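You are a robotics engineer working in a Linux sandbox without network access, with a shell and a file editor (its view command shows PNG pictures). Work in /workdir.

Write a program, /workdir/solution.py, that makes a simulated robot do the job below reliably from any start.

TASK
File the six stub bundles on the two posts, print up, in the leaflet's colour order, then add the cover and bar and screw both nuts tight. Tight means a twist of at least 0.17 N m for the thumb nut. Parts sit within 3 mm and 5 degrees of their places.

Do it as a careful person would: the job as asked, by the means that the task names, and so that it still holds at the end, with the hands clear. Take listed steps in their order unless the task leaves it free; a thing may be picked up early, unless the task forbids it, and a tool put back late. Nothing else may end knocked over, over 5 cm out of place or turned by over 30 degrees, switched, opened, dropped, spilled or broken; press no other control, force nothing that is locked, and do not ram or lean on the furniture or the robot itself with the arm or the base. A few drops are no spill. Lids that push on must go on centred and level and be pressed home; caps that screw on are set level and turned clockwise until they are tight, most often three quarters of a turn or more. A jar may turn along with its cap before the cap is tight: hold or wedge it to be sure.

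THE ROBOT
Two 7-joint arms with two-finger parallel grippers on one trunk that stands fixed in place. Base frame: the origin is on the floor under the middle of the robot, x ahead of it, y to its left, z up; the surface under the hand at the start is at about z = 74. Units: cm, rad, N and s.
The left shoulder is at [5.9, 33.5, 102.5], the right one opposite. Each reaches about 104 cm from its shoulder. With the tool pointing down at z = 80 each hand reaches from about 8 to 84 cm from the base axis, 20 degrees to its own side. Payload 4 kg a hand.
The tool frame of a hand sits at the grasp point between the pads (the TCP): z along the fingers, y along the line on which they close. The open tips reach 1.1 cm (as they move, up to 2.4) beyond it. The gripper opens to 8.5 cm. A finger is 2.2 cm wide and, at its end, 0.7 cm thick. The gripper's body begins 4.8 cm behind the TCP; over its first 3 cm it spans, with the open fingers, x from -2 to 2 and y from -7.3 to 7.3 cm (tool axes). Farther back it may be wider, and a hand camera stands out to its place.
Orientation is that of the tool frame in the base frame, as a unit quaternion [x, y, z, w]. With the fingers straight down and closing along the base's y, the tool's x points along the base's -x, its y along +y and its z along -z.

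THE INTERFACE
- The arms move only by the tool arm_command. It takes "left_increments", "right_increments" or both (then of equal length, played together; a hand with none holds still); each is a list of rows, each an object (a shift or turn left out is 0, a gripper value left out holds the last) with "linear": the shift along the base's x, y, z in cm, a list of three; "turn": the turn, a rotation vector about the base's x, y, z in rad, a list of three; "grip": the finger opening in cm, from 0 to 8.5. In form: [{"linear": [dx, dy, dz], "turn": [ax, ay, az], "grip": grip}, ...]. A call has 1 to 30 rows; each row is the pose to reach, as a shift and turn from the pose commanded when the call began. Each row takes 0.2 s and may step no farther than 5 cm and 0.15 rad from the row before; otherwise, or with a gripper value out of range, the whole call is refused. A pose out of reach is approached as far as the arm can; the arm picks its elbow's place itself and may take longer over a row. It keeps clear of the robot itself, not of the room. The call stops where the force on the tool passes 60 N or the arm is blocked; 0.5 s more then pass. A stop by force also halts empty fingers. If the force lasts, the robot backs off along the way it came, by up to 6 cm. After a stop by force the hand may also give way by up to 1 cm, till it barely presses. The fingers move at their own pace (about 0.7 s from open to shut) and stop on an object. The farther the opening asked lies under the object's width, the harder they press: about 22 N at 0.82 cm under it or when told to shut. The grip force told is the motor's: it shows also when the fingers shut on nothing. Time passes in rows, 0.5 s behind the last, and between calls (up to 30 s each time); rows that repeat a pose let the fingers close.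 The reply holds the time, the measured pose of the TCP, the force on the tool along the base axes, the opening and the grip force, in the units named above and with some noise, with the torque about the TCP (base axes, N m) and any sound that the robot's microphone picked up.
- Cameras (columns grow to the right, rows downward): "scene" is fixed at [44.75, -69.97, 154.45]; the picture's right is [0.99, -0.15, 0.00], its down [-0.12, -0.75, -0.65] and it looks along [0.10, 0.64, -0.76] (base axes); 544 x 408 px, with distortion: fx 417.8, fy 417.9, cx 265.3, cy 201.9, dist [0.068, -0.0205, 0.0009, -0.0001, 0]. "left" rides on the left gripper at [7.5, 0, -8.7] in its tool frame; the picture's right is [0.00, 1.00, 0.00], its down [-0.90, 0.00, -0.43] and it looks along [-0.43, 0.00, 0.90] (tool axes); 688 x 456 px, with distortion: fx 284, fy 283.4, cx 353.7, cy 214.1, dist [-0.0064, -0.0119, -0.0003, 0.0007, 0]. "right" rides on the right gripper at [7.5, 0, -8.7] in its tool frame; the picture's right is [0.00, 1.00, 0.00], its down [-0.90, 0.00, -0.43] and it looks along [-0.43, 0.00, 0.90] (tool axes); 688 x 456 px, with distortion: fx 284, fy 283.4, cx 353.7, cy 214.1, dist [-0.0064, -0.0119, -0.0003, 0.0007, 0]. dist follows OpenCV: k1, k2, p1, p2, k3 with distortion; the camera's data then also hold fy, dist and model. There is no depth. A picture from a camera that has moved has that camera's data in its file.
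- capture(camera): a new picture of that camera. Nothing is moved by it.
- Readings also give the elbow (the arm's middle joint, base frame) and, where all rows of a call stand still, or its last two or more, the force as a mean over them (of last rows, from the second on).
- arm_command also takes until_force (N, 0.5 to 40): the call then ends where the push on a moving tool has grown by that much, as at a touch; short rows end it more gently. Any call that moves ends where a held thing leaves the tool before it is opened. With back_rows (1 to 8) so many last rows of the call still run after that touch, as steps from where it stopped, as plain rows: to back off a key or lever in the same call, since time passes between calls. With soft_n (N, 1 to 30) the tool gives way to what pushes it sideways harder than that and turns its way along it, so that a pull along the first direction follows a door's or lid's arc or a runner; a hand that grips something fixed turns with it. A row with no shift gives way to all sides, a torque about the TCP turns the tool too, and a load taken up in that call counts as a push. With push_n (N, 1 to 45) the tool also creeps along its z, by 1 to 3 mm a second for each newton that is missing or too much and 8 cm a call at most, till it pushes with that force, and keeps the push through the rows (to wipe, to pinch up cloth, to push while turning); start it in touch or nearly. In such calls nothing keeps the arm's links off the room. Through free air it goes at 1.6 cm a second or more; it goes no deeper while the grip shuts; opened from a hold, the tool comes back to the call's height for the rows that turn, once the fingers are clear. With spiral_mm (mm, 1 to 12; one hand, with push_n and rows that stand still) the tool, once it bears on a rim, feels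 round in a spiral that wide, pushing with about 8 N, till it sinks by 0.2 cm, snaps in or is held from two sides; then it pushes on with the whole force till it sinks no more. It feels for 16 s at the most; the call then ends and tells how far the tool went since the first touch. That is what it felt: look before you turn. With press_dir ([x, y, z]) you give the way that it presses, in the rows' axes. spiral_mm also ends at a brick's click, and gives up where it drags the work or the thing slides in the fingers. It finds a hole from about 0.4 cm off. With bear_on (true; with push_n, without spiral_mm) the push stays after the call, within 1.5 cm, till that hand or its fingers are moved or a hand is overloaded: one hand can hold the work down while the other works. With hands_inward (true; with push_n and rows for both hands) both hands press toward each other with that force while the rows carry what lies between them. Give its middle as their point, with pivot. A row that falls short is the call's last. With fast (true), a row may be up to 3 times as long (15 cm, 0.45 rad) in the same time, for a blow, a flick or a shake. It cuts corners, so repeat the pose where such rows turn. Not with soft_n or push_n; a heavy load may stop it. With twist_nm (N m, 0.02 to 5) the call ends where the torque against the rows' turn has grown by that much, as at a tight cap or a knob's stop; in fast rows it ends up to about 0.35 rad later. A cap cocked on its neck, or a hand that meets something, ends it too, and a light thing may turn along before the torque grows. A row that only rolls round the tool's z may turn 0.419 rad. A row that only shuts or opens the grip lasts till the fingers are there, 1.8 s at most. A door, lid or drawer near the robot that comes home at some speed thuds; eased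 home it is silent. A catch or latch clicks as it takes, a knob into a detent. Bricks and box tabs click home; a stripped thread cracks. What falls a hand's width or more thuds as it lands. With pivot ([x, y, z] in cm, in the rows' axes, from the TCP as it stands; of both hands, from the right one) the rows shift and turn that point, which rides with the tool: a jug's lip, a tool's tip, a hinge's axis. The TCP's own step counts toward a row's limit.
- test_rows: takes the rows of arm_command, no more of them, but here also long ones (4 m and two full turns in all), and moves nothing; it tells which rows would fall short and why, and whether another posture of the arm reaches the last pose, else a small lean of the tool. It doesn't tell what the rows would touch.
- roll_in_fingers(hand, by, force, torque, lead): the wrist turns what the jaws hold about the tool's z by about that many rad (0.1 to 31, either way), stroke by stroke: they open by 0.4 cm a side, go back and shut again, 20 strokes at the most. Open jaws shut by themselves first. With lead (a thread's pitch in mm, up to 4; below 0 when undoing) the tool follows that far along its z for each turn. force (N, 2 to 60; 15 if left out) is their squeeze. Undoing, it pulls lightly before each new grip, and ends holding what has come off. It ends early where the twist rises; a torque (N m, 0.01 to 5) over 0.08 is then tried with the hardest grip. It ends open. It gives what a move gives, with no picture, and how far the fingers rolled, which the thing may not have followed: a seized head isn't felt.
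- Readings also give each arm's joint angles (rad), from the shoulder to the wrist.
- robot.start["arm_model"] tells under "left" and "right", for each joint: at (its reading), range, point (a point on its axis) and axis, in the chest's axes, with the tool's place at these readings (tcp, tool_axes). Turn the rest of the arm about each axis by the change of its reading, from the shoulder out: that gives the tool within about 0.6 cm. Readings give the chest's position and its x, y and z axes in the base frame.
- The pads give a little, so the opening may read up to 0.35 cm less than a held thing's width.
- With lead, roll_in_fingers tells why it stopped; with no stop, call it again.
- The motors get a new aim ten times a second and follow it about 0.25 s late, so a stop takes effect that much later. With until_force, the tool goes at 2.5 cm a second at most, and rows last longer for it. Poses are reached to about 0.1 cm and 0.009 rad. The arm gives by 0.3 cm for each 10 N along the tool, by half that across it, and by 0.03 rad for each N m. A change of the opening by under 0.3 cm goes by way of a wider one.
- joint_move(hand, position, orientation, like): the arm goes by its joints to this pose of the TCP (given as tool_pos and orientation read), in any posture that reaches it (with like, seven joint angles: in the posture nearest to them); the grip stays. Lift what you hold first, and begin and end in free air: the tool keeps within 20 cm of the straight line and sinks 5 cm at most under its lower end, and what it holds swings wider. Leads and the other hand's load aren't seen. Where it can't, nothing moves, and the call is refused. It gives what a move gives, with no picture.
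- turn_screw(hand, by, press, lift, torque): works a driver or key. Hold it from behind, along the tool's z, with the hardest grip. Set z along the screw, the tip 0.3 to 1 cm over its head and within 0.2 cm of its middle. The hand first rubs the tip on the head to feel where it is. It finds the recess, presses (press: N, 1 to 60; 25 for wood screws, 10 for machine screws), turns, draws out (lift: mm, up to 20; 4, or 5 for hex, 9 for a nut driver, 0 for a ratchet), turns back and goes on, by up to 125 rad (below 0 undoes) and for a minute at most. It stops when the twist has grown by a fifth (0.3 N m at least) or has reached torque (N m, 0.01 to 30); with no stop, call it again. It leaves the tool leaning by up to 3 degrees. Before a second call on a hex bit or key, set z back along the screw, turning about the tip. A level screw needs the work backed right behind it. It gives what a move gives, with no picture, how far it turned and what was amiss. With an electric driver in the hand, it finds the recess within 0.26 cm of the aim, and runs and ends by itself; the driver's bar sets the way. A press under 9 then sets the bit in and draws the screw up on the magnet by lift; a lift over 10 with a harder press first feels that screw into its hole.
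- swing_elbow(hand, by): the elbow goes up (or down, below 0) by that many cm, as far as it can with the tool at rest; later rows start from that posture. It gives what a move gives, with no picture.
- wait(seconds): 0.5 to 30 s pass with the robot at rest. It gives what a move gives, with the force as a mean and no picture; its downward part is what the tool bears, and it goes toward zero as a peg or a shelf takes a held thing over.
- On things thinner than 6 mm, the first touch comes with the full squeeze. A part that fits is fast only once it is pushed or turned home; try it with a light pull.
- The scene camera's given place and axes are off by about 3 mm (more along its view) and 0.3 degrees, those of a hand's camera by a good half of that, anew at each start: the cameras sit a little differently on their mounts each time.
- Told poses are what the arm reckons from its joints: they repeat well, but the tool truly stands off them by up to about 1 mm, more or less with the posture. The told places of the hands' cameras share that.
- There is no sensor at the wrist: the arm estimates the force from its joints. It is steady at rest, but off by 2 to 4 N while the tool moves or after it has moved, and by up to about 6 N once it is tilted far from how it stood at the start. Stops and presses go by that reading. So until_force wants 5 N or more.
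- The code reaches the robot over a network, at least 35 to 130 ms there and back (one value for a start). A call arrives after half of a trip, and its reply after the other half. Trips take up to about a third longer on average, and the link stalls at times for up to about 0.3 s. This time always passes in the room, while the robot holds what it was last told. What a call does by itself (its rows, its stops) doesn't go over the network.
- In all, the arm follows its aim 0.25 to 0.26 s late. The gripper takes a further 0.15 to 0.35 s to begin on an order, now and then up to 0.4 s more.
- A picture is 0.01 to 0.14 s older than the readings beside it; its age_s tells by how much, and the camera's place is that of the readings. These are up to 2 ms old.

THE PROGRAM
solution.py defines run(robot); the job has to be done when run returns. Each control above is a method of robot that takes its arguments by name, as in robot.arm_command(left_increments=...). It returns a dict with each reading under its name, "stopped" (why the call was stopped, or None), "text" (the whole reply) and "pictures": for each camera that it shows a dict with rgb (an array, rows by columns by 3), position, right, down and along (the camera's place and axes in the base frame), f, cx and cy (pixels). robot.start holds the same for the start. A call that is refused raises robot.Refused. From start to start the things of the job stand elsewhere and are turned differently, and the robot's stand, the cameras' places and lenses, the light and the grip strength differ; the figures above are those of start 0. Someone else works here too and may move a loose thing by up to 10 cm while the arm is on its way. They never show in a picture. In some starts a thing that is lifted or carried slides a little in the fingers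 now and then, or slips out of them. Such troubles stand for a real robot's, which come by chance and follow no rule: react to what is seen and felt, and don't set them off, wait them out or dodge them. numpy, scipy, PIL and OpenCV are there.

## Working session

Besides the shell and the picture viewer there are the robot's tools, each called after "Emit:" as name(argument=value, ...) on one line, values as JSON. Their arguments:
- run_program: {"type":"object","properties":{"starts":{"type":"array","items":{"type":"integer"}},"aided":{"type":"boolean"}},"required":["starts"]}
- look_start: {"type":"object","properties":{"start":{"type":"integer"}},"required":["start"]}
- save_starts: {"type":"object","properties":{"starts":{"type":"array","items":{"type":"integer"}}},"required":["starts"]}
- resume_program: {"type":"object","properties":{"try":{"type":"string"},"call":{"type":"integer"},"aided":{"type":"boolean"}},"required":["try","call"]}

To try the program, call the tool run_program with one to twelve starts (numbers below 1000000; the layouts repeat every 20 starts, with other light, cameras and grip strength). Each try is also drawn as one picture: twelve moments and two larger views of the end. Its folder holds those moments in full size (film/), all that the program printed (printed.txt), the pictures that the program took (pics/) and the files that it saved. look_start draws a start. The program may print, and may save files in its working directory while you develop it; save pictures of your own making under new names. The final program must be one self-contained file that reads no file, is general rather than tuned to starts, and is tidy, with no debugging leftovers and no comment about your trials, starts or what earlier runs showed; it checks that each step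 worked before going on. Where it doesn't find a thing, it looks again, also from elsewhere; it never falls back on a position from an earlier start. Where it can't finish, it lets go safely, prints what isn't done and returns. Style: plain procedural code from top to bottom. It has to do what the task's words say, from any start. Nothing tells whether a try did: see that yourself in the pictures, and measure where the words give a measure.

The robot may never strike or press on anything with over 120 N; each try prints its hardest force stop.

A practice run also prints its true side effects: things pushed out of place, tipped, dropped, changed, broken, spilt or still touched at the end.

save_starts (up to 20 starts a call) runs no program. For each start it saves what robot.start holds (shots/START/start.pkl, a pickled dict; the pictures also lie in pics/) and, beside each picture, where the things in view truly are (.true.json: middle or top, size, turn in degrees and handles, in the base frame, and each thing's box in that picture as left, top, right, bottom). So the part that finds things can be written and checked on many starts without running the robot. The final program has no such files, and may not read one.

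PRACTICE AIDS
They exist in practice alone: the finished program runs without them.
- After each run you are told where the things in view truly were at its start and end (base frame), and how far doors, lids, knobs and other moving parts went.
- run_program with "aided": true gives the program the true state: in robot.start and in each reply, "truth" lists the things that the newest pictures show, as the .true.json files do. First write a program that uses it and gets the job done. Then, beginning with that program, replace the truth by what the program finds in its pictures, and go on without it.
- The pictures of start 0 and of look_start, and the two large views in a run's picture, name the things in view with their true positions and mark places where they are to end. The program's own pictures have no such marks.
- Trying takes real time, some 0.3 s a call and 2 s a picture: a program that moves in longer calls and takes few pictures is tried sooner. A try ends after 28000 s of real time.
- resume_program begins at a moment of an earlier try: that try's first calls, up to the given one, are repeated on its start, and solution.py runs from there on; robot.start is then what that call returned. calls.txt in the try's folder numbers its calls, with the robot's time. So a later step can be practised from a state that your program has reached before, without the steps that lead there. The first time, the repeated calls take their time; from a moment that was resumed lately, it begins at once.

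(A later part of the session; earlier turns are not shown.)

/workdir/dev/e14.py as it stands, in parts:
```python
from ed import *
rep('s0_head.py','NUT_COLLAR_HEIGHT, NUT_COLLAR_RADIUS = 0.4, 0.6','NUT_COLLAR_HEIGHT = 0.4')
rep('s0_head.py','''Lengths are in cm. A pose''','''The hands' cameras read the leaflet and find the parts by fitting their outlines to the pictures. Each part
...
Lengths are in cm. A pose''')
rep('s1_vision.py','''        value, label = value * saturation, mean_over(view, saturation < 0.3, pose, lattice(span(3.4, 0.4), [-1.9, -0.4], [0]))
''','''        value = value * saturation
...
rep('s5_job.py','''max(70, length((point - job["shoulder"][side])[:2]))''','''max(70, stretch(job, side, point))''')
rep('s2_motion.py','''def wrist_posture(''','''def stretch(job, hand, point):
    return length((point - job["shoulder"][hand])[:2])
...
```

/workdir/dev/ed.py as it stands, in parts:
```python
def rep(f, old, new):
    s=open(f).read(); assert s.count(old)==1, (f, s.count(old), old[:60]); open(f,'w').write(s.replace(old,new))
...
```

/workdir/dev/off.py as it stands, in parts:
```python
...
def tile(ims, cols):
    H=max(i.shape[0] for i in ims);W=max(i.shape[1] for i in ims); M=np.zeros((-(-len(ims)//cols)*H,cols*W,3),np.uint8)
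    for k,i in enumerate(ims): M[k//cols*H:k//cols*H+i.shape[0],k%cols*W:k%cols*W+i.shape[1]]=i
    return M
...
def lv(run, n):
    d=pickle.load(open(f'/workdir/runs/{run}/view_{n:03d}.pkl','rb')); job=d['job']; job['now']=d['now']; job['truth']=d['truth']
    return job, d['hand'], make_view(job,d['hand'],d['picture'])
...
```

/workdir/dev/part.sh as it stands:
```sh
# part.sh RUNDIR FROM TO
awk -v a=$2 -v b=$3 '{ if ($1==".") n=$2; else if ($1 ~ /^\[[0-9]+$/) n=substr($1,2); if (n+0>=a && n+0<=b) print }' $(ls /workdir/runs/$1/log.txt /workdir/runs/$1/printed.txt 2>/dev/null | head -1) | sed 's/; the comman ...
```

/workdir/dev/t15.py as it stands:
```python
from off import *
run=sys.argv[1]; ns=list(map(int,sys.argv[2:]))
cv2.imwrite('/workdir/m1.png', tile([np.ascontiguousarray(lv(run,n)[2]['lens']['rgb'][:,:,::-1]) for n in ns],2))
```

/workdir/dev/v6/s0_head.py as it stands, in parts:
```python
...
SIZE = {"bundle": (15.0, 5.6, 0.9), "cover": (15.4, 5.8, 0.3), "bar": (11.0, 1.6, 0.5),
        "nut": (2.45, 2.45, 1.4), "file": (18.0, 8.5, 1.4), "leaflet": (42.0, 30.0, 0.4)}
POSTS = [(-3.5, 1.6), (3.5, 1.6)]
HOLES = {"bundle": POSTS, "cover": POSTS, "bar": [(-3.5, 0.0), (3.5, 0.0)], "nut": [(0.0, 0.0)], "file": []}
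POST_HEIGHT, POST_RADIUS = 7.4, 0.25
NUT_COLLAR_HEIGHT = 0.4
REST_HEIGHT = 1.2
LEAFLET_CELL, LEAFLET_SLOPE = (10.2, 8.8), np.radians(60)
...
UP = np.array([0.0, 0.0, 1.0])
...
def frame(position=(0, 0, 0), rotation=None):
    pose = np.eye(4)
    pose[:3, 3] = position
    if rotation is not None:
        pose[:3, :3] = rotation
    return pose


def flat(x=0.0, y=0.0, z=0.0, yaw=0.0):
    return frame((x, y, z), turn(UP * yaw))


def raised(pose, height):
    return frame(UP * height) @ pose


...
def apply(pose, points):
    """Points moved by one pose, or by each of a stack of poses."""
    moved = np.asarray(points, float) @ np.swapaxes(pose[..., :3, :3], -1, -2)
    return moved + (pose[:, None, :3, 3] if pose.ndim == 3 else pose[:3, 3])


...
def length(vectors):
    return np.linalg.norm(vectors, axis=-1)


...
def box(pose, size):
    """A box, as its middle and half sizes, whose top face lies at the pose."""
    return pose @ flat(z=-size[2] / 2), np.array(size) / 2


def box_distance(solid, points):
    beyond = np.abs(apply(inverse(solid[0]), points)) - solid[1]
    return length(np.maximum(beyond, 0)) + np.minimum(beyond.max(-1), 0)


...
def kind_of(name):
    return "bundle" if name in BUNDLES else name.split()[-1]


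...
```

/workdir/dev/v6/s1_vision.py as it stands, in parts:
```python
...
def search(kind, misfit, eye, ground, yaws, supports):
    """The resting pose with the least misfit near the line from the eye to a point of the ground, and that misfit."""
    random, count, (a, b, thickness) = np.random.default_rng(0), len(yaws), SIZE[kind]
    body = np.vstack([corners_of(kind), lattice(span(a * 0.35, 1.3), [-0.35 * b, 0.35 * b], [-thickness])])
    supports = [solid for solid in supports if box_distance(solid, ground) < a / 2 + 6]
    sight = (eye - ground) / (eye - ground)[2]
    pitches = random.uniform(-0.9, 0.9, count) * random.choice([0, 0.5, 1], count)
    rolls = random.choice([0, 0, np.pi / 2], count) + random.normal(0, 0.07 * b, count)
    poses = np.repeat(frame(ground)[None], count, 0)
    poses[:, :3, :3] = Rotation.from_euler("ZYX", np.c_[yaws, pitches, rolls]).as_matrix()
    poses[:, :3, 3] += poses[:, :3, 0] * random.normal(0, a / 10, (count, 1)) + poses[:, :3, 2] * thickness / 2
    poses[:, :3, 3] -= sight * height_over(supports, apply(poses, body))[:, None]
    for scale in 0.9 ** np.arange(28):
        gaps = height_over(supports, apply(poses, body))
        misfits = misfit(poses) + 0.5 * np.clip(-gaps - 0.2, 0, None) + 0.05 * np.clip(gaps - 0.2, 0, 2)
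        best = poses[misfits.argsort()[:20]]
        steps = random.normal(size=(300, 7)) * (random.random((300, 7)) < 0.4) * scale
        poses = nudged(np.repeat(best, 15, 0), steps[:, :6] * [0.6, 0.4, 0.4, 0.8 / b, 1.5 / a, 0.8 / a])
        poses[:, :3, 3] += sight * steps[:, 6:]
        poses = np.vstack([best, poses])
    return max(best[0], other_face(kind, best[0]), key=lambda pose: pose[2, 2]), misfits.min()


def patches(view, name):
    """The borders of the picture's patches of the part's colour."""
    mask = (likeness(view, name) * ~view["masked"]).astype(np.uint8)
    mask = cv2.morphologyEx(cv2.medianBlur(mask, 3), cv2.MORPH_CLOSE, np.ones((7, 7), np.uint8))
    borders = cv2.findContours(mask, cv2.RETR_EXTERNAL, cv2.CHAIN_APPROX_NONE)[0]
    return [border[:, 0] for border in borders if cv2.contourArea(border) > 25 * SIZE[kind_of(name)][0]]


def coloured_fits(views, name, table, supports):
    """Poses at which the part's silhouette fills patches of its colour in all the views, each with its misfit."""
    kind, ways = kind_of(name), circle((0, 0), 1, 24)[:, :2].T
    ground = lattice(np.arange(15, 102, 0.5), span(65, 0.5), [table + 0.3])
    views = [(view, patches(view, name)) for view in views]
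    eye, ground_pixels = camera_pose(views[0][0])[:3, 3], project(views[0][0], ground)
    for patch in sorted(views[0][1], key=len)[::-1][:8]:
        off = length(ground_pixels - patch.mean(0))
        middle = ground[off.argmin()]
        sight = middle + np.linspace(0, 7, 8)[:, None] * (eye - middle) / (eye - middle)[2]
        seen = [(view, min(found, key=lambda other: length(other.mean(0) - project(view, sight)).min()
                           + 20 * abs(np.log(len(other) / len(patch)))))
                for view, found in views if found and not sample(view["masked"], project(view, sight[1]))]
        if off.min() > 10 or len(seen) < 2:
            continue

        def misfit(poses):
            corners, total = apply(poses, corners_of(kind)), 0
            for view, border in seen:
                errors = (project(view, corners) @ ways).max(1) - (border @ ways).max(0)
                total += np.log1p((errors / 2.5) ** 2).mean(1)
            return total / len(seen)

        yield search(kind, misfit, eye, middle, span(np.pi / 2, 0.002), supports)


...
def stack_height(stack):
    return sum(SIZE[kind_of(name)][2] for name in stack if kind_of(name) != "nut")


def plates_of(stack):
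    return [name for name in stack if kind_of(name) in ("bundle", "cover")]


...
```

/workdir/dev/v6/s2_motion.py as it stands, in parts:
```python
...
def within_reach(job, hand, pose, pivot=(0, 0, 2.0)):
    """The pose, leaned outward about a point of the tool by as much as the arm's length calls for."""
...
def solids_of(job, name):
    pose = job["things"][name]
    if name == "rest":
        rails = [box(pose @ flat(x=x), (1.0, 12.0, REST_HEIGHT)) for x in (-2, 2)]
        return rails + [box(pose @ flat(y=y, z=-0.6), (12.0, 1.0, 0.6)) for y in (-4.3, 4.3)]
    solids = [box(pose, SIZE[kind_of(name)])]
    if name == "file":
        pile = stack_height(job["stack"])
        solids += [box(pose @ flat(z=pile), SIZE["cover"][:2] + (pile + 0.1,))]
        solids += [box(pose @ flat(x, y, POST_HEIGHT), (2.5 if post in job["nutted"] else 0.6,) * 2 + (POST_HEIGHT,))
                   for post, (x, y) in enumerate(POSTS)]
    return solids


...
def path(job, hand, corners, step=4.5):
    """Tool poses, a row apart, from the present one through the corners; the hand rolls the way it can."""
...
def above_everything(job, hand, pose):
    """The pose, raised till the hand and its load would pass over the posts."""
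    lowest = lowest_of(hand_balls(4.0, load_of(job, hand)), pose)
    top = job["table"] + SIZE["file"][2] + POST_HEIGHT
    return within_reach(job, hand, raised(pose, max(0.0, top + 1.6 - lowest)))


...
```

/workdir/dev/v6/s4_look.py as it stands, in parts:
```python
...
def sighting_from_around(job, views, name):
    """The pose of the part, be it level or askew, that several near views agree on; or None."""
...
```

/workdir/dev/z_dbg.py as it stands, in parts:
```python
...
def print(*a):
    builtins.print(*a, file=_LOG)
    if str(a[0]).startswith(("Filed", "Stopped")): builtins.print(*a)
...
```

```bash
cd /workdir/dev; ls ../runs/013_start145 | grep view_59; python t15.py 013_start145 591 593 595 597; for r in 120 146; do grep -v '^    \. ' ../runs/013_start$r/log.txt | awk '/DROPPED.*nut/{f=1} f' | cut -c1-160 | grep -v "sighting" | head -24; done
```

```text
view_591.pkl
view_593.pkl
view_595.pkl
view_597.pkl
[636 1038s] DROPPED first nut here
first nut: dropped on purpose
[638 1040s] lies_at first nut False TRUE clamp  [46.3, 1.6] top81.6 y-161.0 t0
[638 1040s] lies_at first nut False TRUE clamp  [46.3, 1.6] top81.6 y-161.0 t0
[644 1046s] AROUND first nut ('(54.91 9.57 75.48 y0.1 t1.6)', 'TRUE thumb  [54.8, 9.6] top75.4 y45.0 t0')
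[644 1046s] grasp first nut left [54.9   9.56 76.6 ] lean [-1.73  2.97  0.  ] yaw -150 0.1s
[646 1050s] fit_part first nut (54.82 9.59 75.49 y0.1 t0.0) b1.00 moved 0.11 TRUE thumb  [54.8, 9.6] top75.4 y45.0 t0
[646 1050s] grasp first nut left [54.8   9.58 76.6 ] lean [-1.73  2.97  0.  ] yaw -150 0.1s
[651 1056s] felt 75.41 lies_overturned
[657 1064s] fit_load first nut held [ 0.02 -0.01  1.13] [  -4.6     1.32 -150.02] (54.76 9.49 75.43 y0.1 t0.2) TRUE thumb  [54.9, 9.5] top75.4 y47.0 t0
[660 1068s] fit_load first nut held [ 0.04 -0.01  1.13] [  -4.63    1.3  -150.02] (40.12 -2.98 86.43 y-10.8 t0.2) TRUE thumb  [40.2, -3.0] top86.4 y36.0 t1
[660 1068s] fit_file (45.72 3.18 75.41 y-160.9 t0.0) b0.80 moved 0.05 TRUE two-po [45.7, 3.1] top82.8 y-161.0 t0
[670 1079s] lies_at first nut True TRUE thumb  [49.5, 2.8] top83.4 y41.0 t0
[670 1079s] =========== add_part second nut
[670 1079s] grasp second nut left [55.85 -9.2  76.53] lean [ 0. -0.  0.] yaw 153 0.1s
[672 1082s] fit_part second nut (55.89 -9.17 75.53 y3.3 t0.0) b1.00 moved 0.11 TRUE thumb  [55.8, -9.2] top75.4 y117.0 t0
[672 1082s] grasp second nut left [55.89 -9.17 76.53] lean [ 0. -0.  0.] yaw 153 0.1s
[677 1088s] fit_load second nut held [-0.12 -0.01  1.05] [ -0.53   0.39 150.37] (55.81 -9.05 75.45 y3.3 t0.2) TRUE thumb  [55.9, -9.1] top75.4 y117.0 t1
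[680 1093s] DROPPED second nut over
second nut: dropped on purpose
[682 1094s] lies_at second nut False TRUE thumb  [41.9, 3.9] top82.5 y112.0 t0
[688 1100s] ASKEW second nut False 1.5s
[688 1100s] AROUND second nut False
[709 1134s] ASKEW second nut (80.98 20.74 75.08 y151.7 t87.4) 2.1s
[488 738s] DROPPED first nut over
first nut: dropped on purpose
[490 740s] lies_at first nut False TRUE thumb  [44.8, 20.0] top82.5 y173.0 t180
[490 740s] lies_at first nut False TRUE clamp  [42.5, 14.9] top81.6 y22.0 t0
[496 746s] ASKEW first nut False 1.7s
[496 746s] AROUND first nut False
[526 792s] ASKEW first nut (97.50 -7.41 75.88 y-125.0 t61.5) 8.7s
[532 814s] ASKEW first nut False 1.4s
[532 814s] AROUND first nut False
[568 867s] ASKEW first nut False 1.8s
[568 867s] AROUND first nut False
[598 910s] ASKEW first nut (86.78 -26.57 80.21 y-50.5 t35.9) 7.2s
[605 930s] ASKEW first nut False 2.5s
[605 930s] AROUND first nut False
[635 973s] ASKEW first nut (77.95 8.25 85.32 y-74.8 t37.2) 6.9s
[641 991s] ASKEW first nut False 1.9s
[641 991s] AROUND first nut False
[671 1034s] ASKEW first nut (26.90 3.96 75.06 y94.2 t89.8) 7.1s
first nut: it is nowhere to be seen
[673 1049s] lies_at first nut False TRUE thumb  [44.8, 20.0] top82.5 y173.0 t180
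[673 1049s] lies_at first nut False TRUE clamp  [42.5, 14.9] top81.6 y22.0 t0
[692 1076s] ASKEW first nut False 2.4s
[692 1076s] AROUND first nut False
[712 1107s] ASKEW first nut False 2.5s
```

View /workdir/m1.png

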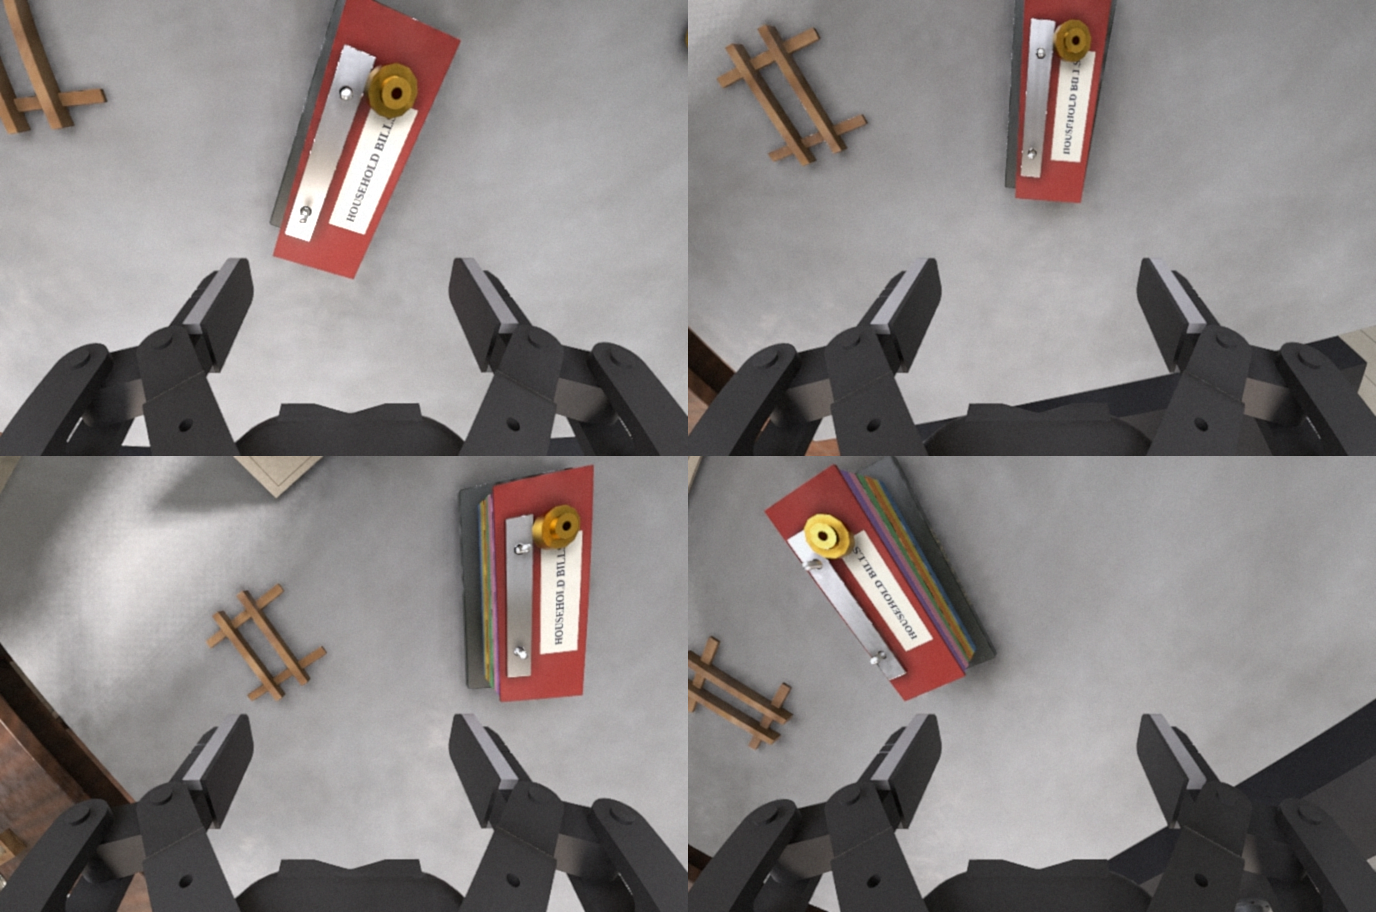

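```bash
cd /workdir/dev; grep -v '^    \. ' ../runs/013_start141/log.txt | awk '/DROPPED pink/{f=1} f' | cut -c1-160 | grep -v -E "sighting|ASKEW" | head -34;  grep -v '^    \. ' ../runs/013_start158/log.txt | awk '/DROPPED cover/{f=1} f' | cut -c1-160 | grep -v -E "sighting|ASKEW" | head -30; cat off.py
```

```text
[357 594s] DROPPED pink over
pink: dropped on purpose
[359 596s] lies_at pink False TRUE green  [72.0, -9.7] top79.0 y168.0 t0
[365 601s] AROUND pink ('(73.87 -4.72 77.00 y165.2 t64.9)', 'TRUE pink s [73.8, -5.2] top79.4 y165.0 t64')
[365 601s] no grasp pink 3.7s
[365 601s] DRAG pink left [74.09 -7.19 81.96] [0. 4. 0.] 0.2s
pink: the left arm fell short of its goal
[372 624s] lies_at pink False TRUE green  [72.0, -9.7] top79.0 y168.0 t0
[392 663s] AROUND pink ('(73.83 -4.73 76.98 y164.8 t64.8)', 'TRUE pink s [73.8, -5.2] top79.4 y165.0 t64')
[392 663s] no grasp pink 3.5s
[392 663s] DRAG pink left [74.05 -7.2  81.94] [0. 4. 0.] 0.2s
pink: the left arm fell short of its goal
[397 680s] lies_at pink False TRUE green  [72.0, -9.7] top79.0 y168.0 t0
[403 685s] AROUND pink ('(73.91 -4.68 76.93 y165.0 t64.8)', 'TRUE pink s [73.8, -5.2] top79.4 y165.0 t64')
[403 685s] DRAG pink left [74.6  -6.32 81.89] [0. 4. 0.] 0.2s
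pink: the left arm fell short of its goal
[409 703s] lies_at pink False TRUE green  [72.0, -9.7] top79.0 y168.0 t0
[415 708s] AROUND pink ('(73.85 -4.71 77.28 y165.1 t62.6)', 'TRUE pink s [73.8, -5.2] top79.4 y165.0 t64')
[415 708s] no grasp pink 3.7s
[415 708s] DRAG pink left [74.08 -7.28 82.17] [0. 4. 0.] 0.2s
pink: the left arm fell short of its goal
[422 732s] lies_at pink False TRUE green  [72.0, -9.7] top79.0 y168.0 t0
[428 737s] AROUND pink ('(73.89 -4.66 76.78 y165.1 t64.8)', 'TRUE pink s [73.8, -5.2] top79.4 y165.0 t64')
[428 737s] DRAG pink left [74.61 -6.31 81.74] [0. 4. 0.] 0.2s
pink: the left arm fell short of its goal
[434 755s] lies_at pink False TRUE green  [72.0, -9.7] top79.0 y168.0 t0
[455 798s] AROUND pink ('(73.82 -4.74 76.94 y164.9 t64.8)', 'TRUE pink s [73.8, -5.2] top79.4 y165.0 t64')
[455 798s] no grasp pink 3.5s
[455 798s] DRAG pink left [74.03 -7.21 81.9 ] [0. 4. 0.] 0.2s
pink: the left arm fell short of its goal
[460 816s] lies_at pink False TRUE green  [72.0, -9.7] top79.0 y168.0 t0
[466 822s] AROUND pink ('(73.95 -4.74 76.91 y165.0 t64.8)', 'TRUE pink s [73.8, -5.2] top79.4 y165.0 t64')
[466 822s] DRAG pink left [74.65 -6.38 81.86] [0. 4. 0.] 0.2s
pink: the left arm fell short of its goal
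[365 613s] DROPPED cover over
cover: dropped on purpose
[367 614s] fit_file (62.29 -25.62 75.45 y-90.2 t0.0) b0.55 moved 0.05 TRUE two-po [62.3, -25.6] top82.8 y-91.0 t0
[367 614s] lies_at cover False TRUE purple [62.4, -25.6] top80.8 y-91.0 t0
[373 620s] AROUND cover ('(58.59 -29.76 74.17 y-93.8 t0.0)', 'TRUE two-po [62.3, -25.6] top82.8 y-91.0 t0')
[373 620s] no grasp cover 0.3s
[373 620s] DRAG cover left [ 57.99 -36.29  77.12] [-7.  0.  0.] 0.2s
cover: the left arm fell short of its goal
[380 642s] lies_at cover False TRUE purple [62.4, -25.6] top80.8 y-91.0 t0
[400 694s] AROUND cover ('(60.00 -28.72 74.32 y-93.8 t0.0)', 'TRUE two-po [62.3, -25.6] top82.8 y-91.0 t0')
[400 694s] no grasp cover 0.3s
cover: no hand can get at it
[402 704s] lies_at cover False TRUE purple [62.4, -25.6] top80.8 y-91.0 t0
[408 710s] AROUND cover ('(60.20 -27.01 81.13 y86.2 t2.1)', 'TRUE red fi [60.2, -27.0] top81.1 y-94.0 t0')
[408 710s] DRAG cover right [ 60.2  -27.01  83.52] [-8.  0.  0.] 0.3s
[410 719s] felt 81.12 drag_clear
[418 729s] AROUND cover ('(58.06 -26.66 77.01 y-90.2 t63.6)', 'TRUE red fi [58.1, -26.6] top79.3 y-91.0 t63')
[418 729s] no grasp cover 4.8s
cover: no hand can get at it
[420 744s] lies_at cover False TRUE purple [62.3, -25.6] top80.8 y-91.0 t0
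[426 751s] AROUND cover False
cover: it is nowhere to be seen
[458 796s] lies_at cover False TRUE purple [62.3, -25.6] top80.8 y-91.0 t0
[464 801s] AROUND cover ('(57.99 -26.58 76.79 y-90.7 t63.9)', 'TRUE red fi [58.1, -26.6] top79.3 y-91.0 t63')
cover: no hand can get at it
[466 812s] lies_at cover False TRUE purple [62.3, -25.6] top80.8 y-91.0 t0
[486 863s] AROUND cover ('(58.02 -26.61 76.60 y-90.5 t65.9)', 'TRUE red fi [58.1, -26.6] top79.3 y-91.0 t63')
[486 863s] no grasp cover 4.8s
cover: no hand can get at it
[488 877s] lies_at cover False TRUE purple [62.3, -25.6] top80.8 y-91.0 t0
import json, pickle, glob, os, sys, time
for f in sorted(glob.glob('/workdir/dev/s[0-9]_*.py')): exec(compile(open(f).read(), f, 'exec'))
np.set_printoptions(precision=2, suppress=True, linewidth=200)
def tool_from(d, h): return frame(d[h+'_tool_pos'], Rotation.from_quat(d[h+'_orientation']).as_matrix())
def fake_job(d):
    return {'now': dict(d), 'table': 74.0, 'correction': {h: np.zeros(9) for h in SIDE}, 'mount': {h: inverse(tool_from(d,h)) @ told_camera_pose(d['pictures'][h]) for h in SIDE}, 'things': {}, 'stack': []}
NAMES = {'two':'file','red':'cover','cla':'bar','thu':'nut','blu':'blue','yel':'yellow','ora':'orange','gre':'green','pin':'pink','pur':'purple','cov':'rest','fil':'leaflet'}
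def truth_of(s):
    T = {}
    for c in ['scene','left','right']:
        for t in json.load(open(f'/workdir/shots/{s%20}/pics/000_{c}.true.json'))['things']:
            n = NAMES[t['name'][:3]]
            T[(n, tuple(t['centre']))] = flat(t['centre'][0], t['centre'][1], 75.4 if n=='file' else t['foot_top_z'][1], np.radians(t['yaw']))
    return [(k[0], v) for k, v in T.items()]
def draw(view, items, scale=1):
    im = cv2.resize(np.ascontiguousarray(view['lens']['rgb'][:,:,::-1]), None, fx=scale, fy=scale, interpolation=cv2.INTER_CUBIC)
    m = cv2.resize(view['masked'].astype(np.uint8), None, fx=scale, fy=scale, interpolation=cv2.INTER_NEAREST)
    cv2.drawContours(im, cv2.findContours(m, cv2.RETR_LIST, cv2.CHAIN_APPROX_SIMPLE)[0], -1, (255,128,0), 1)
    for model, pose, text in items:
        X = apply(pose, model[:, :3]); px = (project(view, X)+0.5)*scale-0.5
        for q, v in zip(px, visible(view, X)):
            if v: cv2.circle(im, (int(q[0]*16), int(q[1]*16)), 14, (0,255,0), -1, cv2.LINE_AA, 4)
        cv2.putText(im, text, tuple(np.clip(px.mean(0),-9999,9999).astype(int).tolist()), 0, 0.45, (0,0,255), 1)
    return im
def tile(ims, cols):
    H=max(i.shape[0] for i in ims);W=max(i.shape[1] for i in ims); M=np.zeros((-(-len(ims)//cols)*H,cols*W,3),np.uint8)
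    for k,i in enumerate(ims): M[k//cols*H:k//cols*H+i.shape[0],k%cols*W:k%cols*W+i.shape[1]]=i
    return M
def load_view(run, n):
    d=pickle.load(open(glob.glob(f'/workdir/runs/{run:03d}_*/view_{n:03d}.pkl')[0],'rb')); job=d['job']; job['now']=d['now']; job['truth']=d['truth']
    return job, d['hand'], make_view(job,d['hand'],d['picture'])
def P(pose): return "(%.2f %.2f %.2f y%.1f t%.1f)" % (*pose[:3, 3], np.degrees(yaw_of(pose)), np.degrees(tilt_of(pose)))
def lv(run, n):
    d=pickle.load(open(f'/workdir/runs/{run}/view_{n:03d}.pkl','rb')); job=d['job']; job['now']=d['now']; job['truth']=d['truth']
    return job, d['hand'], make_view(job,d['hand'],d['picture'])
def drops():
    import re
    out=[]
    for s in (0,16,7,13,19):
        L=[l for l in open(f'/workdir/runs/009_start{s}/printed.txt') if 'DROPPED' in l or 'TRUTH' in l]
        for i,l in enumerate(L):
            m=re.match(r'\[(\d+) .*DROPPED (.*) \(',l)
            if m: out.append((f'009_start{s}',int(m[1]),m[2],L[i+(2 if m[2]=='second nut' else 1)].split('TRUTH')[1].strip()))
    return out
```

```bash
cd /workdir/dev; bash part.sh 013_start141 365 371 | tail -9; bash part.sh 013_start158 373 379 | tail -8; grep -c "fell short" ../runs/01[0-3]*/log.txt | grep -v ":0"; sed -n 366,372p ../runs/013_start141/calls.txt | cut -c1-300
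```

```text
[365 601s] no grasp pink 3.7s
[365 601s] DRAG pink left [74.09 -7.19 81.96] [0. 4. 0.] 0.2s
. 366 park>travel r [35.97, -49.03, 102.53] w8.49 g0 F[1.4, 0.3, 0.3] Tz0.01 q7=-2.14 609.1s  
. 367 drag_clear>travel l [70.75, -2.29, 86.02] w0.97 g0 F[-0.6, 0.5, -0.2] Tz0.07 q7=1.09 613.9s  
. 368 drag_clear>travel l [73.41, -6.39, 84.75] w0.97 g0 F[-0.5, -0.1, -0.3] Tz0.10 q7=1.17 615.4s  
pink: the left arm fell short of its goal
. 369 recover>rise l [73.29, -6.33, 86.99] w0.97 g0 F[-1.2, 1.3, 0.2] Tz-0.01 q7=1.22 616.4s  
. 370 park>travel l [35.99, 49.09, 102.51] w0.97 g0 F[2.0, -0.4, 0.4] Tz0.04 q7=1.34 620.7s  
. 371 look_at>travel r [72.38, -6.7, 88.38] w8.49 g0 F[0.4, 0.7, 0.7] Tz0.04 q7=-2.28 624.5s  
[373 620s] DRAG cover left [ 57.99 -36.29  77.12] [-7.  0.  0.] 0.2s
. 374 park>travel r [36.0, -49.08, 102.52] w8.51 g0 F[1.3, 0.8, 1.1] Tz0.12 q7=1.73 624.6s  
. 375 drag_clear>travel l [57.95, -36.29, 83.55] w0.92 g0 F[0.3, 0.6, -0.6] Tz0.10 q7=1.19 630.1s  
. 376 drag_clear>travel l [57.89, -36.16, 81.54] w0.92 g0 F[0.2, 1.6, 0.9] Tz0.03 q7=1.19 632.0s  
cover: the left arm fell short of its goal
. 377 recover>rise l [57.76, -36.06, 87.34] w0.92 g0 F[1.4, 1.4, 0.0] Tz-0.05 q7=1.21 634.1s  
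. 378 park>travel l [36.03, 49.0, 102.5] w0.92 g0 F[-0.1, -0.6, -0.3] Tz-0.02 q7=1.29 639.3s  
. 379 look_at>travel r [63.22, -28.43, 88.39] w8.51 g0 F[-0.4, -0.7, 0.2] Tz-0.02 q7=1.73 642.0s  
../runs/011_start133/log.txt:4
../runs/013_start120/log.txt:1
../runs/013_start141/log.txt:10
../runs/013_start158/log.txt:1
366 609.1 s arm_command
367 613.9 s arm_command
368 615.4 s arm_command
369 616.4 s arm_command
370 620.7 s arm_command
371 624.5 s arm_command
372 624.6 s capture
```

```bash
cd /workdir/dev; cat z_dbg.py | cut -c1-220; cat ed.py
```

```text
# ================================================================ DEV ONLY
import pickle, sys, time, traceback, os
np.set_printoptions(precision=2, suppress=True, linewidth=200)
import builtins
_LOG = open("log.txt", "w", buffering=1)
def print(*a):
    builtins.print(*a, file=_LOG)
    if str(a[0]).startswith(("Filed", "Stopped")): builtins.print(*a)
_S = {"n": 0, "calls": 0, "job": None, "t": 0.0, "truth": None}


def _p(pose):
    return "(%.2f %.2f %.2f y%.1f t%.1f)" % (*pose[:3, 3], np.degrees(yaw_of(pose)), np.degrees(tilt_of(pose)))


def _log(*a):
    print("[%d %.0fs]" % (_S["calls"], _S["t"]), *a)


def _draw(view, model, pose, text):
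    k = 2
    im = cv2.resize(np.ascontiguousarray(view['lens']['rgb'][:, :, ::-1]), None, fx=k, fy=k, interpolation=cv2.INTER_CUBIC)
    X = apply(pose, model[:, :3]); px = (project(view, X) + 0.5) * k - 0.5
    for q, v in zip(px, visible(view, X)):
        if v: cv2.circle(im, (int(q[0] * 16), int(q[1] * 16)), 18, (0, 255, 0), -1, cv2.LINE_AA, 4)
    cv2.putText(im, text, (10, 50), 0, 0.9, (0, 0, 255), 2)
    _S["n"] += 1
    cv2.imwrite("o%03d_c%03d_%s.jpg" % (_S["n"], _S["calls"], text.split(":")[0].replace(" ", "_")), im, [1, 85])


def _near_truth(pose):
    if not _S["truth"]: return ""
    ts = _S["truth"]["things"] if isinstance(_S["truth"], dict) else _S["truth"]
    t = min(ts, key=lambda t: np.hypot(*(np.array(t["centre"][:2]) - pose[:2, 3])) + abs(min(t["foot_top_z"][1], 75.4 if t["name"].startswith("two") else 999) - pose[2, 3]))
    return "TRUE %s %s top%s y%s t%s" % (t["name"][:6], t["centre"][:2], t["foot_top_z"][1], t["yaw"], t["tilt"])


class _Robot:
    def __init__(self, robot):
        self._r, self.start, self.Refused = robot, robot.start, robot.Refused

    def __getattr__(self, name):
        def call(**kw):
            _S["calls"] += 1
            try:
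                r = getattr(self._r, name)(**kw)
            except self.Refused as e:
                _log("REFUSED", name, e); raise
            _S["t"] = r.get("time_s", _S["t"])
            if r.get("truth"): _S["truth"] = r["truth"]
            if name != "capture":
                h = kw.get("hand") or ("left" if "left_increments" in kw else "right")
                who = [f.name for f in traceback.extract_stack()[-7:-1] if f.name not in ("send", "follow", "move", "w", "run", "add_part")]
                print("    . %d %s %s %s w%.2f g%.0f F%s Tz%.2f q7=%.2f %.1fs %s %s" % (_S["calls"], ">".join(who[-2:]), h[0], r[h + "_tool_pos"], r[h + "_width"], r[h + "_grip_force"], r[h + "_force"], r[h + "_torque"][
                if name != "arm_command":
                    print("      ", {k: v for k, v in r.items() if not k.startswith(("left", "right", "chest", "text", "truth", "pic"))}, r[h + "_torque"])
            return r
        return call


def _wrap(name, after=None, before=None):
    f = globals()[name]
    def w(*a, **k):
        if before: before(*a, **k)
        t = time.process_time()
        try:
            r = f(*a, **k)
        except Trouble:
            if name == "fit_load": after(None, 0, *a, **k)
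            raise
        if after: after(r, time.process_time() - t, *a, **k)
        return r
    globals()[name] = w


def _caller():
    return sys._getframe(3).f_code.co_name


def _a_fit_part(r, dt, view, name, guess, *a, **k):
    if _caller() in ("part_sightings", "adjust_camera", "borne_out", "<listcomp>"): return
    _log("fit_part", name, _p(r[0]), "b%.2f" % r[1], "moved %.2f" % apart(r[0], guess)[0], _near_truth(r[0]))
    _draw(view, outline(kind_of(name)), r[0], "part %s: %.2f" % (name, r[1]))


def _a_fit_file(r, dt, job, view, guess, *a, **k):
    if _caller() == "file_sightings": return
    _log("fit_file", _p(r[0]), "b%.2f" % r[1], "moved %.2f" % apart(r[0], guess)[0], _near_truth(r[0]))
    _draw(view, file_outline(job, view, r[0]), r[0], "file: %.2f" % r[1])


def _a_fit_load(r, dt, view, load, *a, **k):
    pose = view["tool"] @ load["held"]
    _log("fit_load", load["name"], "held", load["held"][:3, 3], np.degrees(turn_of(load["held"] @ frame(rotation=DOWN))), _p(pose), _near_truth(pose))
    solids, view["solids"] = view["solids"], []
    _draw(view, outline(kind_of(load["name"])), pose, "load %s" % load["name"])
    view["solids"] = solids


def _dump(job, name):
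    _log("=========== add_part", name)
    pickle.dump({k: v for k, v in job.items() if k != "robot"}, open("job_%03d.pkl" % _S["calls"], "wb"))


def _a_look(r, dt, job, hand):
    pickle.dump({"picture": r["lens"], "hand": hand, "truth": _S["truth"], "job": {k: v for k, v in job.items() if k != "robot" and k != "now"}, "now": {k: v for k, v in job["now"].items() if k != "pictures"}}, open("vie


_wrap("fit_part", _a_fit_part)
_wrap("fit_file", _a_fit_file)
_wrap("fit_load", _a_fit_load)
_wrap("look", _a_look)
_wrap("add_part", before=_dump)
_wrap("screw_tight", before=_dump)
_wrap("best_sighting", lambda r, dt, job, views, name: _log("sighting", name, r is not None and _p(r), "%.1fs" % dt))
_wrap("read_leaflet", lambda r, dt, *a: _log("leaflet", r and (_p(r[0]), r[1])))
_wrap("feel_table", lambda r, dt, job, hand: _log("table", job["table"]))
_wrap("calibrate", lambda r, dt, job, hand: _log("calibration", hand, job["correction"][hand] * [1, 1, 1, 57.3, 57.3, 57.3, 100, 1, 1]))
_wrap("choose_grasp", lambda r, dt, job, name, part: _log("no grasp", name, "%.1fs" % dt) if not r else _log("grasp", name, r[0], r[1][:3, 3], "lean", np.degrees(lean_and_yaw(r[1])[0]), "yaw %.0f" % np.degrees(lean_and_y
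_wrap("lies_at", lambda r, dt, job, view, name, seat: (r or abs(yaw_of(seat)) < 0.01) and (_log("lies_at", name, r, _near_truth(job["things"]["file"] @ seat)), _draw(view, rim(kind_of(name)), job["things"]["file"] @ seat
_wrap("ink_share", lambda r, dt, *a: _log("ink %.3f" % r))
_wrap("feel_down", lambda r, dt, *a: _log("felt %.2f" % r, _caller()))
_wrap("sighting_from_around", lambda r, dt, job, views, name: (_log("AROUND", name, r is not None and (_p(r), _near_truth(r))), [_draw(v, rim(kind_of(name)), r, "around %s" % name) for v in views if r is not None]))
_wrap("choose_drag", lambda r, dt, job, name: _log("DRAG", name, r[0], r[1][:3, 3], r[2], "%.1fs" % dt))
_wrap("turn_over", before=lambda job, load: _log("TURN OVER", load["name"]))
_wrap("askew_sighting", lambda r, dt, job, views, name: (_log("ASKEW", name, r is not None and _p(r), "%.1fs" % dt),))
_wrap("adjust_camera", lambda r, dt, *a: r or _log("ADJUST FAILED"))
_run = run


def run(robot):
    robot = _Robot(robot)
    if SKIP: globals()["screw_tight"] = lambda job, post: None
    if not RESUME:
        _run(robot)
    else:
        job = pickle.loads(RESUME)
        job["robot"], job["now"] = robot, (robot.start if "right_tool_pos" in robot.start else job["now"])
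        _S["calls"] = RESUME_CALL
        resumed(job)
    _log("END")
def rep(f, old, new):
    s=open(f).read(); assert s.count(old)==1, (f, s.count(old), old[:60]); open(f,'w').write(s.replace(old,new))
def func(f, name, new):
    """replace a whole top-level function"""
    import re
    s=open(f).read(); m=re.search(r'^def %s\(.*?(?=^\n\n|\Z)'%name, s, re.S|re.M); assert m,(f,name)
    new=new.strip('\n')
    open(f,'w').write(s[:m.start()]+(new+'\n'+s[m.end():] if new else s[m.end()+2:]))
```

```bash
cd /workdir/dev; cat > t18.py <<'E'
from off import *
import re
KEY={'cover':'red','bar':'cla','nut':'thu'}
def cases(pat):
    for run in sorted(glob.glob('/workdir/runs/'+pat)):
        run=os.path.basename(run); ns=sorted(int(re.findall(r'(\d+)\.pkl',f)[0]) for f in glob.glob(f'/workdir/runs/{run}/view_*.pkl')); cnt={}
        for l in open(f'/workdir/runs/{run}/log.txt'):
            m=re.match(r'\[(\d+) \d+s\] AROUND (\w+( nut)?) ',l)
            if m:
                cnt[m[2]]=cnt.get(m[2],0)+1
                if cnt[m[2]]<=(6 if 'nut' in m[2] else 3): yield run,m[2],[n for n in ns if n<=int(m[1])][-3:]
def get(run,name,ns):
    views=[]
    for n in ns:
        job,h,v=lv(run,n); job.setdefault('searched',[]); job.setdefault('unreached',[]); v['solids']=[s for k in('leaflet','file') for s in solids_of(job,k)]; views.append(v)
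        if n==ns[0]: T=[]
        T+=job['truth']['things'] if isinstance(job['truth'],dict) else job['truth']
    T=[t for t in T if t['name'].startswith(KEY.get(kind_of(name),name[:3]))]
    return job,views,T
def err(name,pose,T):
    if pose is None or not T: return None
    c=apply(pose,-UP*SIZE[kind_of(name)][2]/2); t=min(T,key=lambda t:length(c-t['centre']))
    return length(c-t['centre']),t
if __name__=='__main__':
    k,K=int(sys.argv[1]),int(sys.argv[2]); only=sys.argv[3] if sys.argv[3:] else ''
    for i,(run,name,ns) in enumerate(c for c in cases('013_*') if only in c[1]):
        if i%K!=k: continue
        job,views,T=get(run,name,ns); ms=[]
        cf,bf=coloured_fits,bar_fits
        import off
        def spy(f):
            def g(*a):
                for p,m in f(*a): ms.append((m,p)); yield p,m
            return g
        off.coloured_fits,off.bar_fits=spy(cf),spy(bf)
        pose=off.sighting_from_around(job,views,name); e=err(name,pose,T)
        off.coloured_fits,off.bar_fits=cf,bf
        good=[m for m,p in ms if T and err(name,p,T)[0]<1.2]; bad=[m for m,p in ms if not(T and err(name,p,T)[0]<1.2)]
        print(run[-3:],name,ns[-1],'NONE' if pose is None else 'WRONG' if not e or e[0]>0.8 else 'ok', e and '%.2f'%e[0], T and (e[1] if e else T[0])['centre'], T and (e[1] if e else T[0])['tilt'], 'good %.2f bad %.2f'%(min(good,default=9),min(bad,default=9)),flush=True)
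E
export OMP_NUM_THREADS=1; time (python t18.py 0 2 > ../tmp/a0.txt & python t18.py 1 2 > ../tmp/a1.txt; wait); sort ../tmp/a0.txt ../tmp/a1.txt > ../tmp/base.txt; wc -l ../tmp/base.txt; grep -v " ok " ../tmp/base.txt; echo; grep " ok " ../tmp/base.txt | awk '$(NF-2)>0.4 && $(NF-2)<9'
```

```text
178 ../tmp/base.txt
120 second nut 688 NONE None [49.5, 2.8, 82.7] 0 good 3.61 bad 3.78
120 second nut 709 WRONG 36.47 [49.5, 2.8, 82.7] 0 good 9.00 bad 0.76
120 second nut 731 NONE None [49.5, 2.8, 82.7] 0 good 9.00 bad 1.25
120 second nut 767 NONE None [49.5, 2.8, 82.7] 0 good 9.00 bad 1.99
120 second nut 787 NONE None [49.5, 2.8, 82.7] 0 good 9.00 bad 1.08
120 second nut 825 NONE None [49.5, 2.8, 82.7] 0 good 9.00 bad 1.64
142 cover 538 NONE None [56.0, -25.1, 76.8] 71 good 1.59 bad 3.81
142 first nut 704 NONE None [72.4, -30.6, 75.2] 90 good 9.00 bad 2.73
144 cover 359 NONE None [63.5, -15.2, 80.9] 0 good 1.38 bad 1.83
145 first nut 597 NONE None [74.1, -9.9, 82.0] 168 good 1.99 bad 1.74
145 first nut 636 WRONG 29.65 [74.1, -9.9, 82.0] 168 good 9.00 bad 0.48
145 first nut 646 WRONG 34.55 [74.1, -9.9, 82.0] 168 good 9.00 bad 0.82
145 first nut 657 NONE None [74.1, -9.9, 82.0] 168 good 9.00 bad 1.16
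145 first nut 694 NONE None [74.1, -9.9, 82.0] 168 good 9.00 bad 1.19
145 first nut 730 WRONG 34.32 [74.1, -9.9, 82.0] 168 good 9.00 bad 0.68
146 first nut 496 NONE None [44.8, 20.0, 81.8] 180 good 3.29 bad 3.33
146 first nut 532 NONE None [44.8, 20.0, 81.8] 180 good 9.00 bad 1.11
146 first nut 568 NONE None [44.8, 20.0, 81.8] 180 good 2.38 bad 2.76
146 first nut 605 NONE None [44.8, 20.0, 81.8] 180 good 9.00 bad 1.35
146 first nut 641 NONE None [44.8, 20.0, 81.8] 180 good 9.00 bad 0.44
146 first nut 692 NONE None [50.1, -9.1, 74.7] 0 good 0.05 bad 2.99
146 yellow 167 NONE None [41.4, 16.9, 78.9] 56 good 1.52 bad 9.00
148 second nut 662 NONE None [64.5, -9.8, 82.7] 0 good 1.28 bad 2.23
149 second nut 605 NONE None [71.0, -8.9, 82.7] 0 good 1.86 bad 3.05
157 second nut 656 NONE None [68.3, -1.0, 75.0] 45 good 0.99 bad 3.66
157 second nut 676 NONE None [68.3, -1.0, 75.0] 45 good 9.00 bad 1.94
158 cover 373 WRONG 7.58 [60.2, -27.0, 80.9] 0 good 0.99 bad 9.00
158 cover 400 WRONG 6.95 [60.2, -27.0, 80.9] 0 good 1.01 bad 9.00

120 blue 77 ok 0.08 [44.1, 5.3, 75.8] 180 good 0.69 bad 9.00
120 cover 481 ok 0.09 [42.6, -6.4, 74.1] 180 good 1.64 bad 9.00
120 yellow 145 ok 0.13 [48.9, 6.7, 76.7] 0 good 0.43 bad 9.00
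141 orange 174 ok 0.09 [70.9, -8.7, 79.7] 53 good 0.42 bad 0.68
144 cover 349 ok 0.07 [64.0, -12.9, 82.4] 31 good 0.73 bad 4.69
144 yellow 112 ok 0.06 [64.0, -11.8, 83.2] 0 good 0.70 bad 9.00
145 green 272 ok 0.06 [67.9, -9.0, 78.5] 0 good 0.58 bad 9.00
145 orange 207 ok 0.02 [65.7, -10.5, 76.3] 44 good 0.56 bad 6.06
145 pink 320 ok 0.06 [67.2, -8.9, 79.4] 0 good 0.42 bad 9.00
148 blue 77 ok 0.10 [57.2, -7.5, 75.3] 18 good 0.45 bad 9.00
148 cover 474 ok 0.10 [81.1, 13.6, 75.8] 10 good 0.42 bad 9.00
148 pink 307 ok 0.15 [56.8, -11.7, 76.0] 35 good 0.67 bad 9.00
149 purple 331 ok 0.18 [67.5, -14.2, 80.3] 0 good 0.70 bad 9.00
151 cover 506 ok 0.19 [60.0, -14.4, 76.5] 58 good 0.67 bad 3.04
151 orange 159 ok 0.17 [66.5, -14.1, 79.6] 50 good 0.46 bad 1.71
152 purple 337 ok 0.11 [66.9, -8.5, 80.3] 0 good 0.80 bad 9.00
158 cover 408 ok 0.08 [60.2, -27.0, 80.9] 0 good 0.82 bad 9.00
158 purple 316 ok 0.10 [60.1, -23.7, 80.3] 0 good 0.69 bad 9.00
158 yellow 128 ok 0.11 [61.5, -26.4, 78.7] 49 good 0.66 bad 4.42
real	2m44.603s
user	4m43.072s
sys	0m0.945s
```

```bash
cd /workdir/dev; cat > e20.py <<'E'
from ed import *
rep('s1_vision.py','''    supports = [solid for solid in supports if box_distance(solid, ground) < a / 2 + 6]
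    sight = (eye - ground) / (eye - ground)[2]
''','''    sight = (eye - ground) / (eye - ground)[2]
    starts = ground + sight * random.uniform(0, FILE_HEIGHT, (count, 1))
    supports = [solid for solid in supports if box_distance(solid, starts).min() < a / 2 + 4]
''')
rep('s1_vision.py','''    poses = np.repeat(frame(ground)[None], count, 0)
''','''    poses = np.repeat(frame()[None], count, 0)
''')
rep('s1_vision.py','''    poses[:, :3, 3] += poses[:, :3, 0] * random.normal(0, a / 10, (count, 1)) + poses[:, :3, 2] * thickness / 2
''','''    poses[:, :3, 3] = starts + poses[:, :3, 0] * random.normal(0, a / 10, (count, 1)) + poses[:, :3, 2] * thickness / 2
''')
rep('s1_vision.py','np.linspace(0, 7, 8)[:, None]','np.arange(FILE_HEIGHT)[:, None]')
rep('s0_head.py','''POST_HEIGHT, POST_RADIUS = 7.4, 0.25
''','''POST_HEIGHT, POST_RADIUS = 7.4, 0.25
FILE_HEIGHT = SIZE["file"][2] + POST_HEIGHT
''')
rep('s2_motion.py','''    top = job["table"] + SIZE["file"][2] + POST_HEIGHT
    return within_reach(job, hand, raised(pose, max(0.0, top + 1.6 - lowest)))''','''    return within_reach(job, hand, raised(pose, max(0.0, job["table"] + FILE_HEIGHT + 1.6 - lowest)))''')
rep('s2_motion.py','''        pile = stack_height(job["stack"])
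        solids += [box(pose @ flat(z=pile), SIZE["cover"][:2] + (pile + 0.1,))]
''','''        pile = stack_height(plates_of(job["stack"]))
        solids += [box(pose @ flat(z=pile), SIZE["cover"][:2] + (pile + 0.1,)),
                   box(pose @ flat(0, POSTS[0][1], stack_height(job["stack"])), SIZE["bar"])]
''')
E
python e20.py; cat > t19.py <<'E'
from t18 import *
ims=[]
for run,name,n in [('013_start145','first nut',597),('013_start145','first nut',636),('013_start146','first nut',641),('013_start120','second nut',688),('013_start146','first nut',496),('013_start157','second nut',656),('013_start120','second nut',709)]:
    ns=[c for c in cases(run) if c[2][-1]==n][0][2]
    job,views,T=get(run,name,ns)
    for v in views:
        im=np.ascontiguousarray(v['lens']['rgb'][:,:,::-1]).copy(); out=[]
        for b in patches(v,name):
            m=np.zeros(im.shape[:2],np.uint8); cv2.fillPoly(m,[b],1); h=np.median(v['hsv'][m>0],0); out.append('%d:%.0f/%.2f'%(m.sum(),h[0],h[1]))
            cv2.polylines(im,[b],True,(255,0,0),2)
        print(run,n,out); ims.append(cv2.resize(im,None,fx=.6,fy=.6)[:200])
cv2.imwrite('/workdir/m1.png',tile(ims,3))
E
python t19.py
```

```text
013_start145 597 ['926:29/0.43', '2440:52/0.05', '2617:29/0.43', '1662:40/0.72']
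013_start145 597 ['417:30/0.48', '328:28/0.40', '521:29/0.40', '728:29/0.44', '1850:29/0.44', '7057:56/0.01', '5319:48/0.06', '941:46/0.49']
013_start145 597 ['279:29/0.47', '326:29/0.36', '570:29/0.39', '731:28/0.41', '766:226/0.04', '3023:53/0.05', '2194:47/0.53', '1904:37/0.60']
013_start145 636 ['113:29/0.44', '534:31/0.01', '105:29/0.40', '7173:36/0.01', '323:29/0.41', '221:29/0.40', '133:29/0.42', '207:28/0.40', '14047:37/0.14', '232:37/0.34']
013_start145 636 ['2927:53/0.01', '15924:36/0.13', '1159:29/0.45', '413:29/0.38', '326:29/0.42', '268:38/0.33', '282:29/0.45', '468:38/0.36', '626:29/0.43', '234:36/0.59', '277:38/0.33', '413:38/0.34', '323:36/0.27', '124:36/0.52', '593:39/0.50']
013_start145 636 ['1331:31/0.26', '98:34/0.01', '98:36/0.01', '102:32/0.01', '115:28/0.38', '186:37/0.36', '387:28/0.37', '209:29/0.39', '219:28/0.40']
013_start146 641 ['219:46/0.44', '757:46/0.67', '202:32/0.23', '405:31/0.25', '194:32/0.26', '124:28/0.33', '114:40/0.29', '116:35/0.53', '212:38/0.33', '141:36/0.27', '286:34/0.30', '170:35/0.25', '771:28/0.47', '396:34/0.30', '511:35/0.25', '244:36/0.25', '95:28/0.42', '1177:36/0.26', '657:29/0.41']
013_start146 641 ['140:38/0.32', '159:41/0.31', '88:34/0.27', '271:37/0.34', '244:34/0.36', '110:32/0.28', '129:36/0.56', '732:41/0.28', '85:32/0.26', '226:35/0.25', '398:35/0.37', '348:34/0.30', '680:35/0.25', '453:34/0.30', '1296:29/0.43', '641:29/0.45']
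013_start146 641 ['316:31/0.23', '180:39/0.30', '330:36/0.34', '297:36/0.36', '156:36/0.58', '422:41/0.48', '731:28/0.43', '129:37/0.26', '378:34/0.30', '439:34/0.30', '115:29/0.43', '138:29/0.40', '3328:34/0.26', '309:29/0.49']
013_start120 688 ['183:29/0.31', '4985:43/0.19']
013_start120 688 ['543:29/0.46', '7183:38/0.23', '5002:30/0.47']
013_start120 688 ['3399:45/0.09', '1686:50/0.17', '2726:19/0.02', '632:32/0.32', '814:36/0.62']
013_start146 496 ['3710:33/0.08', '462:30/0.17']
013_start146 496 ['583:29/0.39', '4054:30/0.08', '2924:29/0.06', '541:44/0.52', '599:51/0.40', '113:29/0.39', '3030:30/0.43']
013_start146 496 ['734:233/0.03', '4596:31/0.06', '4046:30/0.06', '406:38/0.38', '9934:23/0.03']
013_start157 656 ['656:43/0.69', '1048:43/0.68', '3220:40/0.07']
013_start157 656 ['2787:42/0.68', '1478:37/0.57']
013_start157 656 ['1763:258/0.04', '826:42/0.73', '5714:38/0.08', '223:39/0.62', '1859:44/0.60']
013_start120 709 ['3307:36/0.26', '157:36/0.25', '331:36/0.25', '361:31/0.32', '154:31/0.25', '963:36/0.26', '307:29/0.40', '118:32/0.26', '353:38/0.41', '941:29/0.40', '786:35/0.31', '125:36/0.35']
013_start120 709 ['332:36/0.25', '175:35/0.25', '84:32/0.24', '253:29/0.39', '293:28/0.39', '1945:27/0.49', '155:28/0.37', '1249:29/0.45', '753:36/0.38', '711:35/0.31', '98:34/0.48', '96:34/0.48', '314:34/0.60', '823:34/0.30']
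013_start120 709 ['660:32/0.32', '1647:33/0.26', '180:35/0.25', '563:35/0.25', '322:29/0.39', '93:29/0.41', '373:29/0.40', '1318:29/0.41']
```

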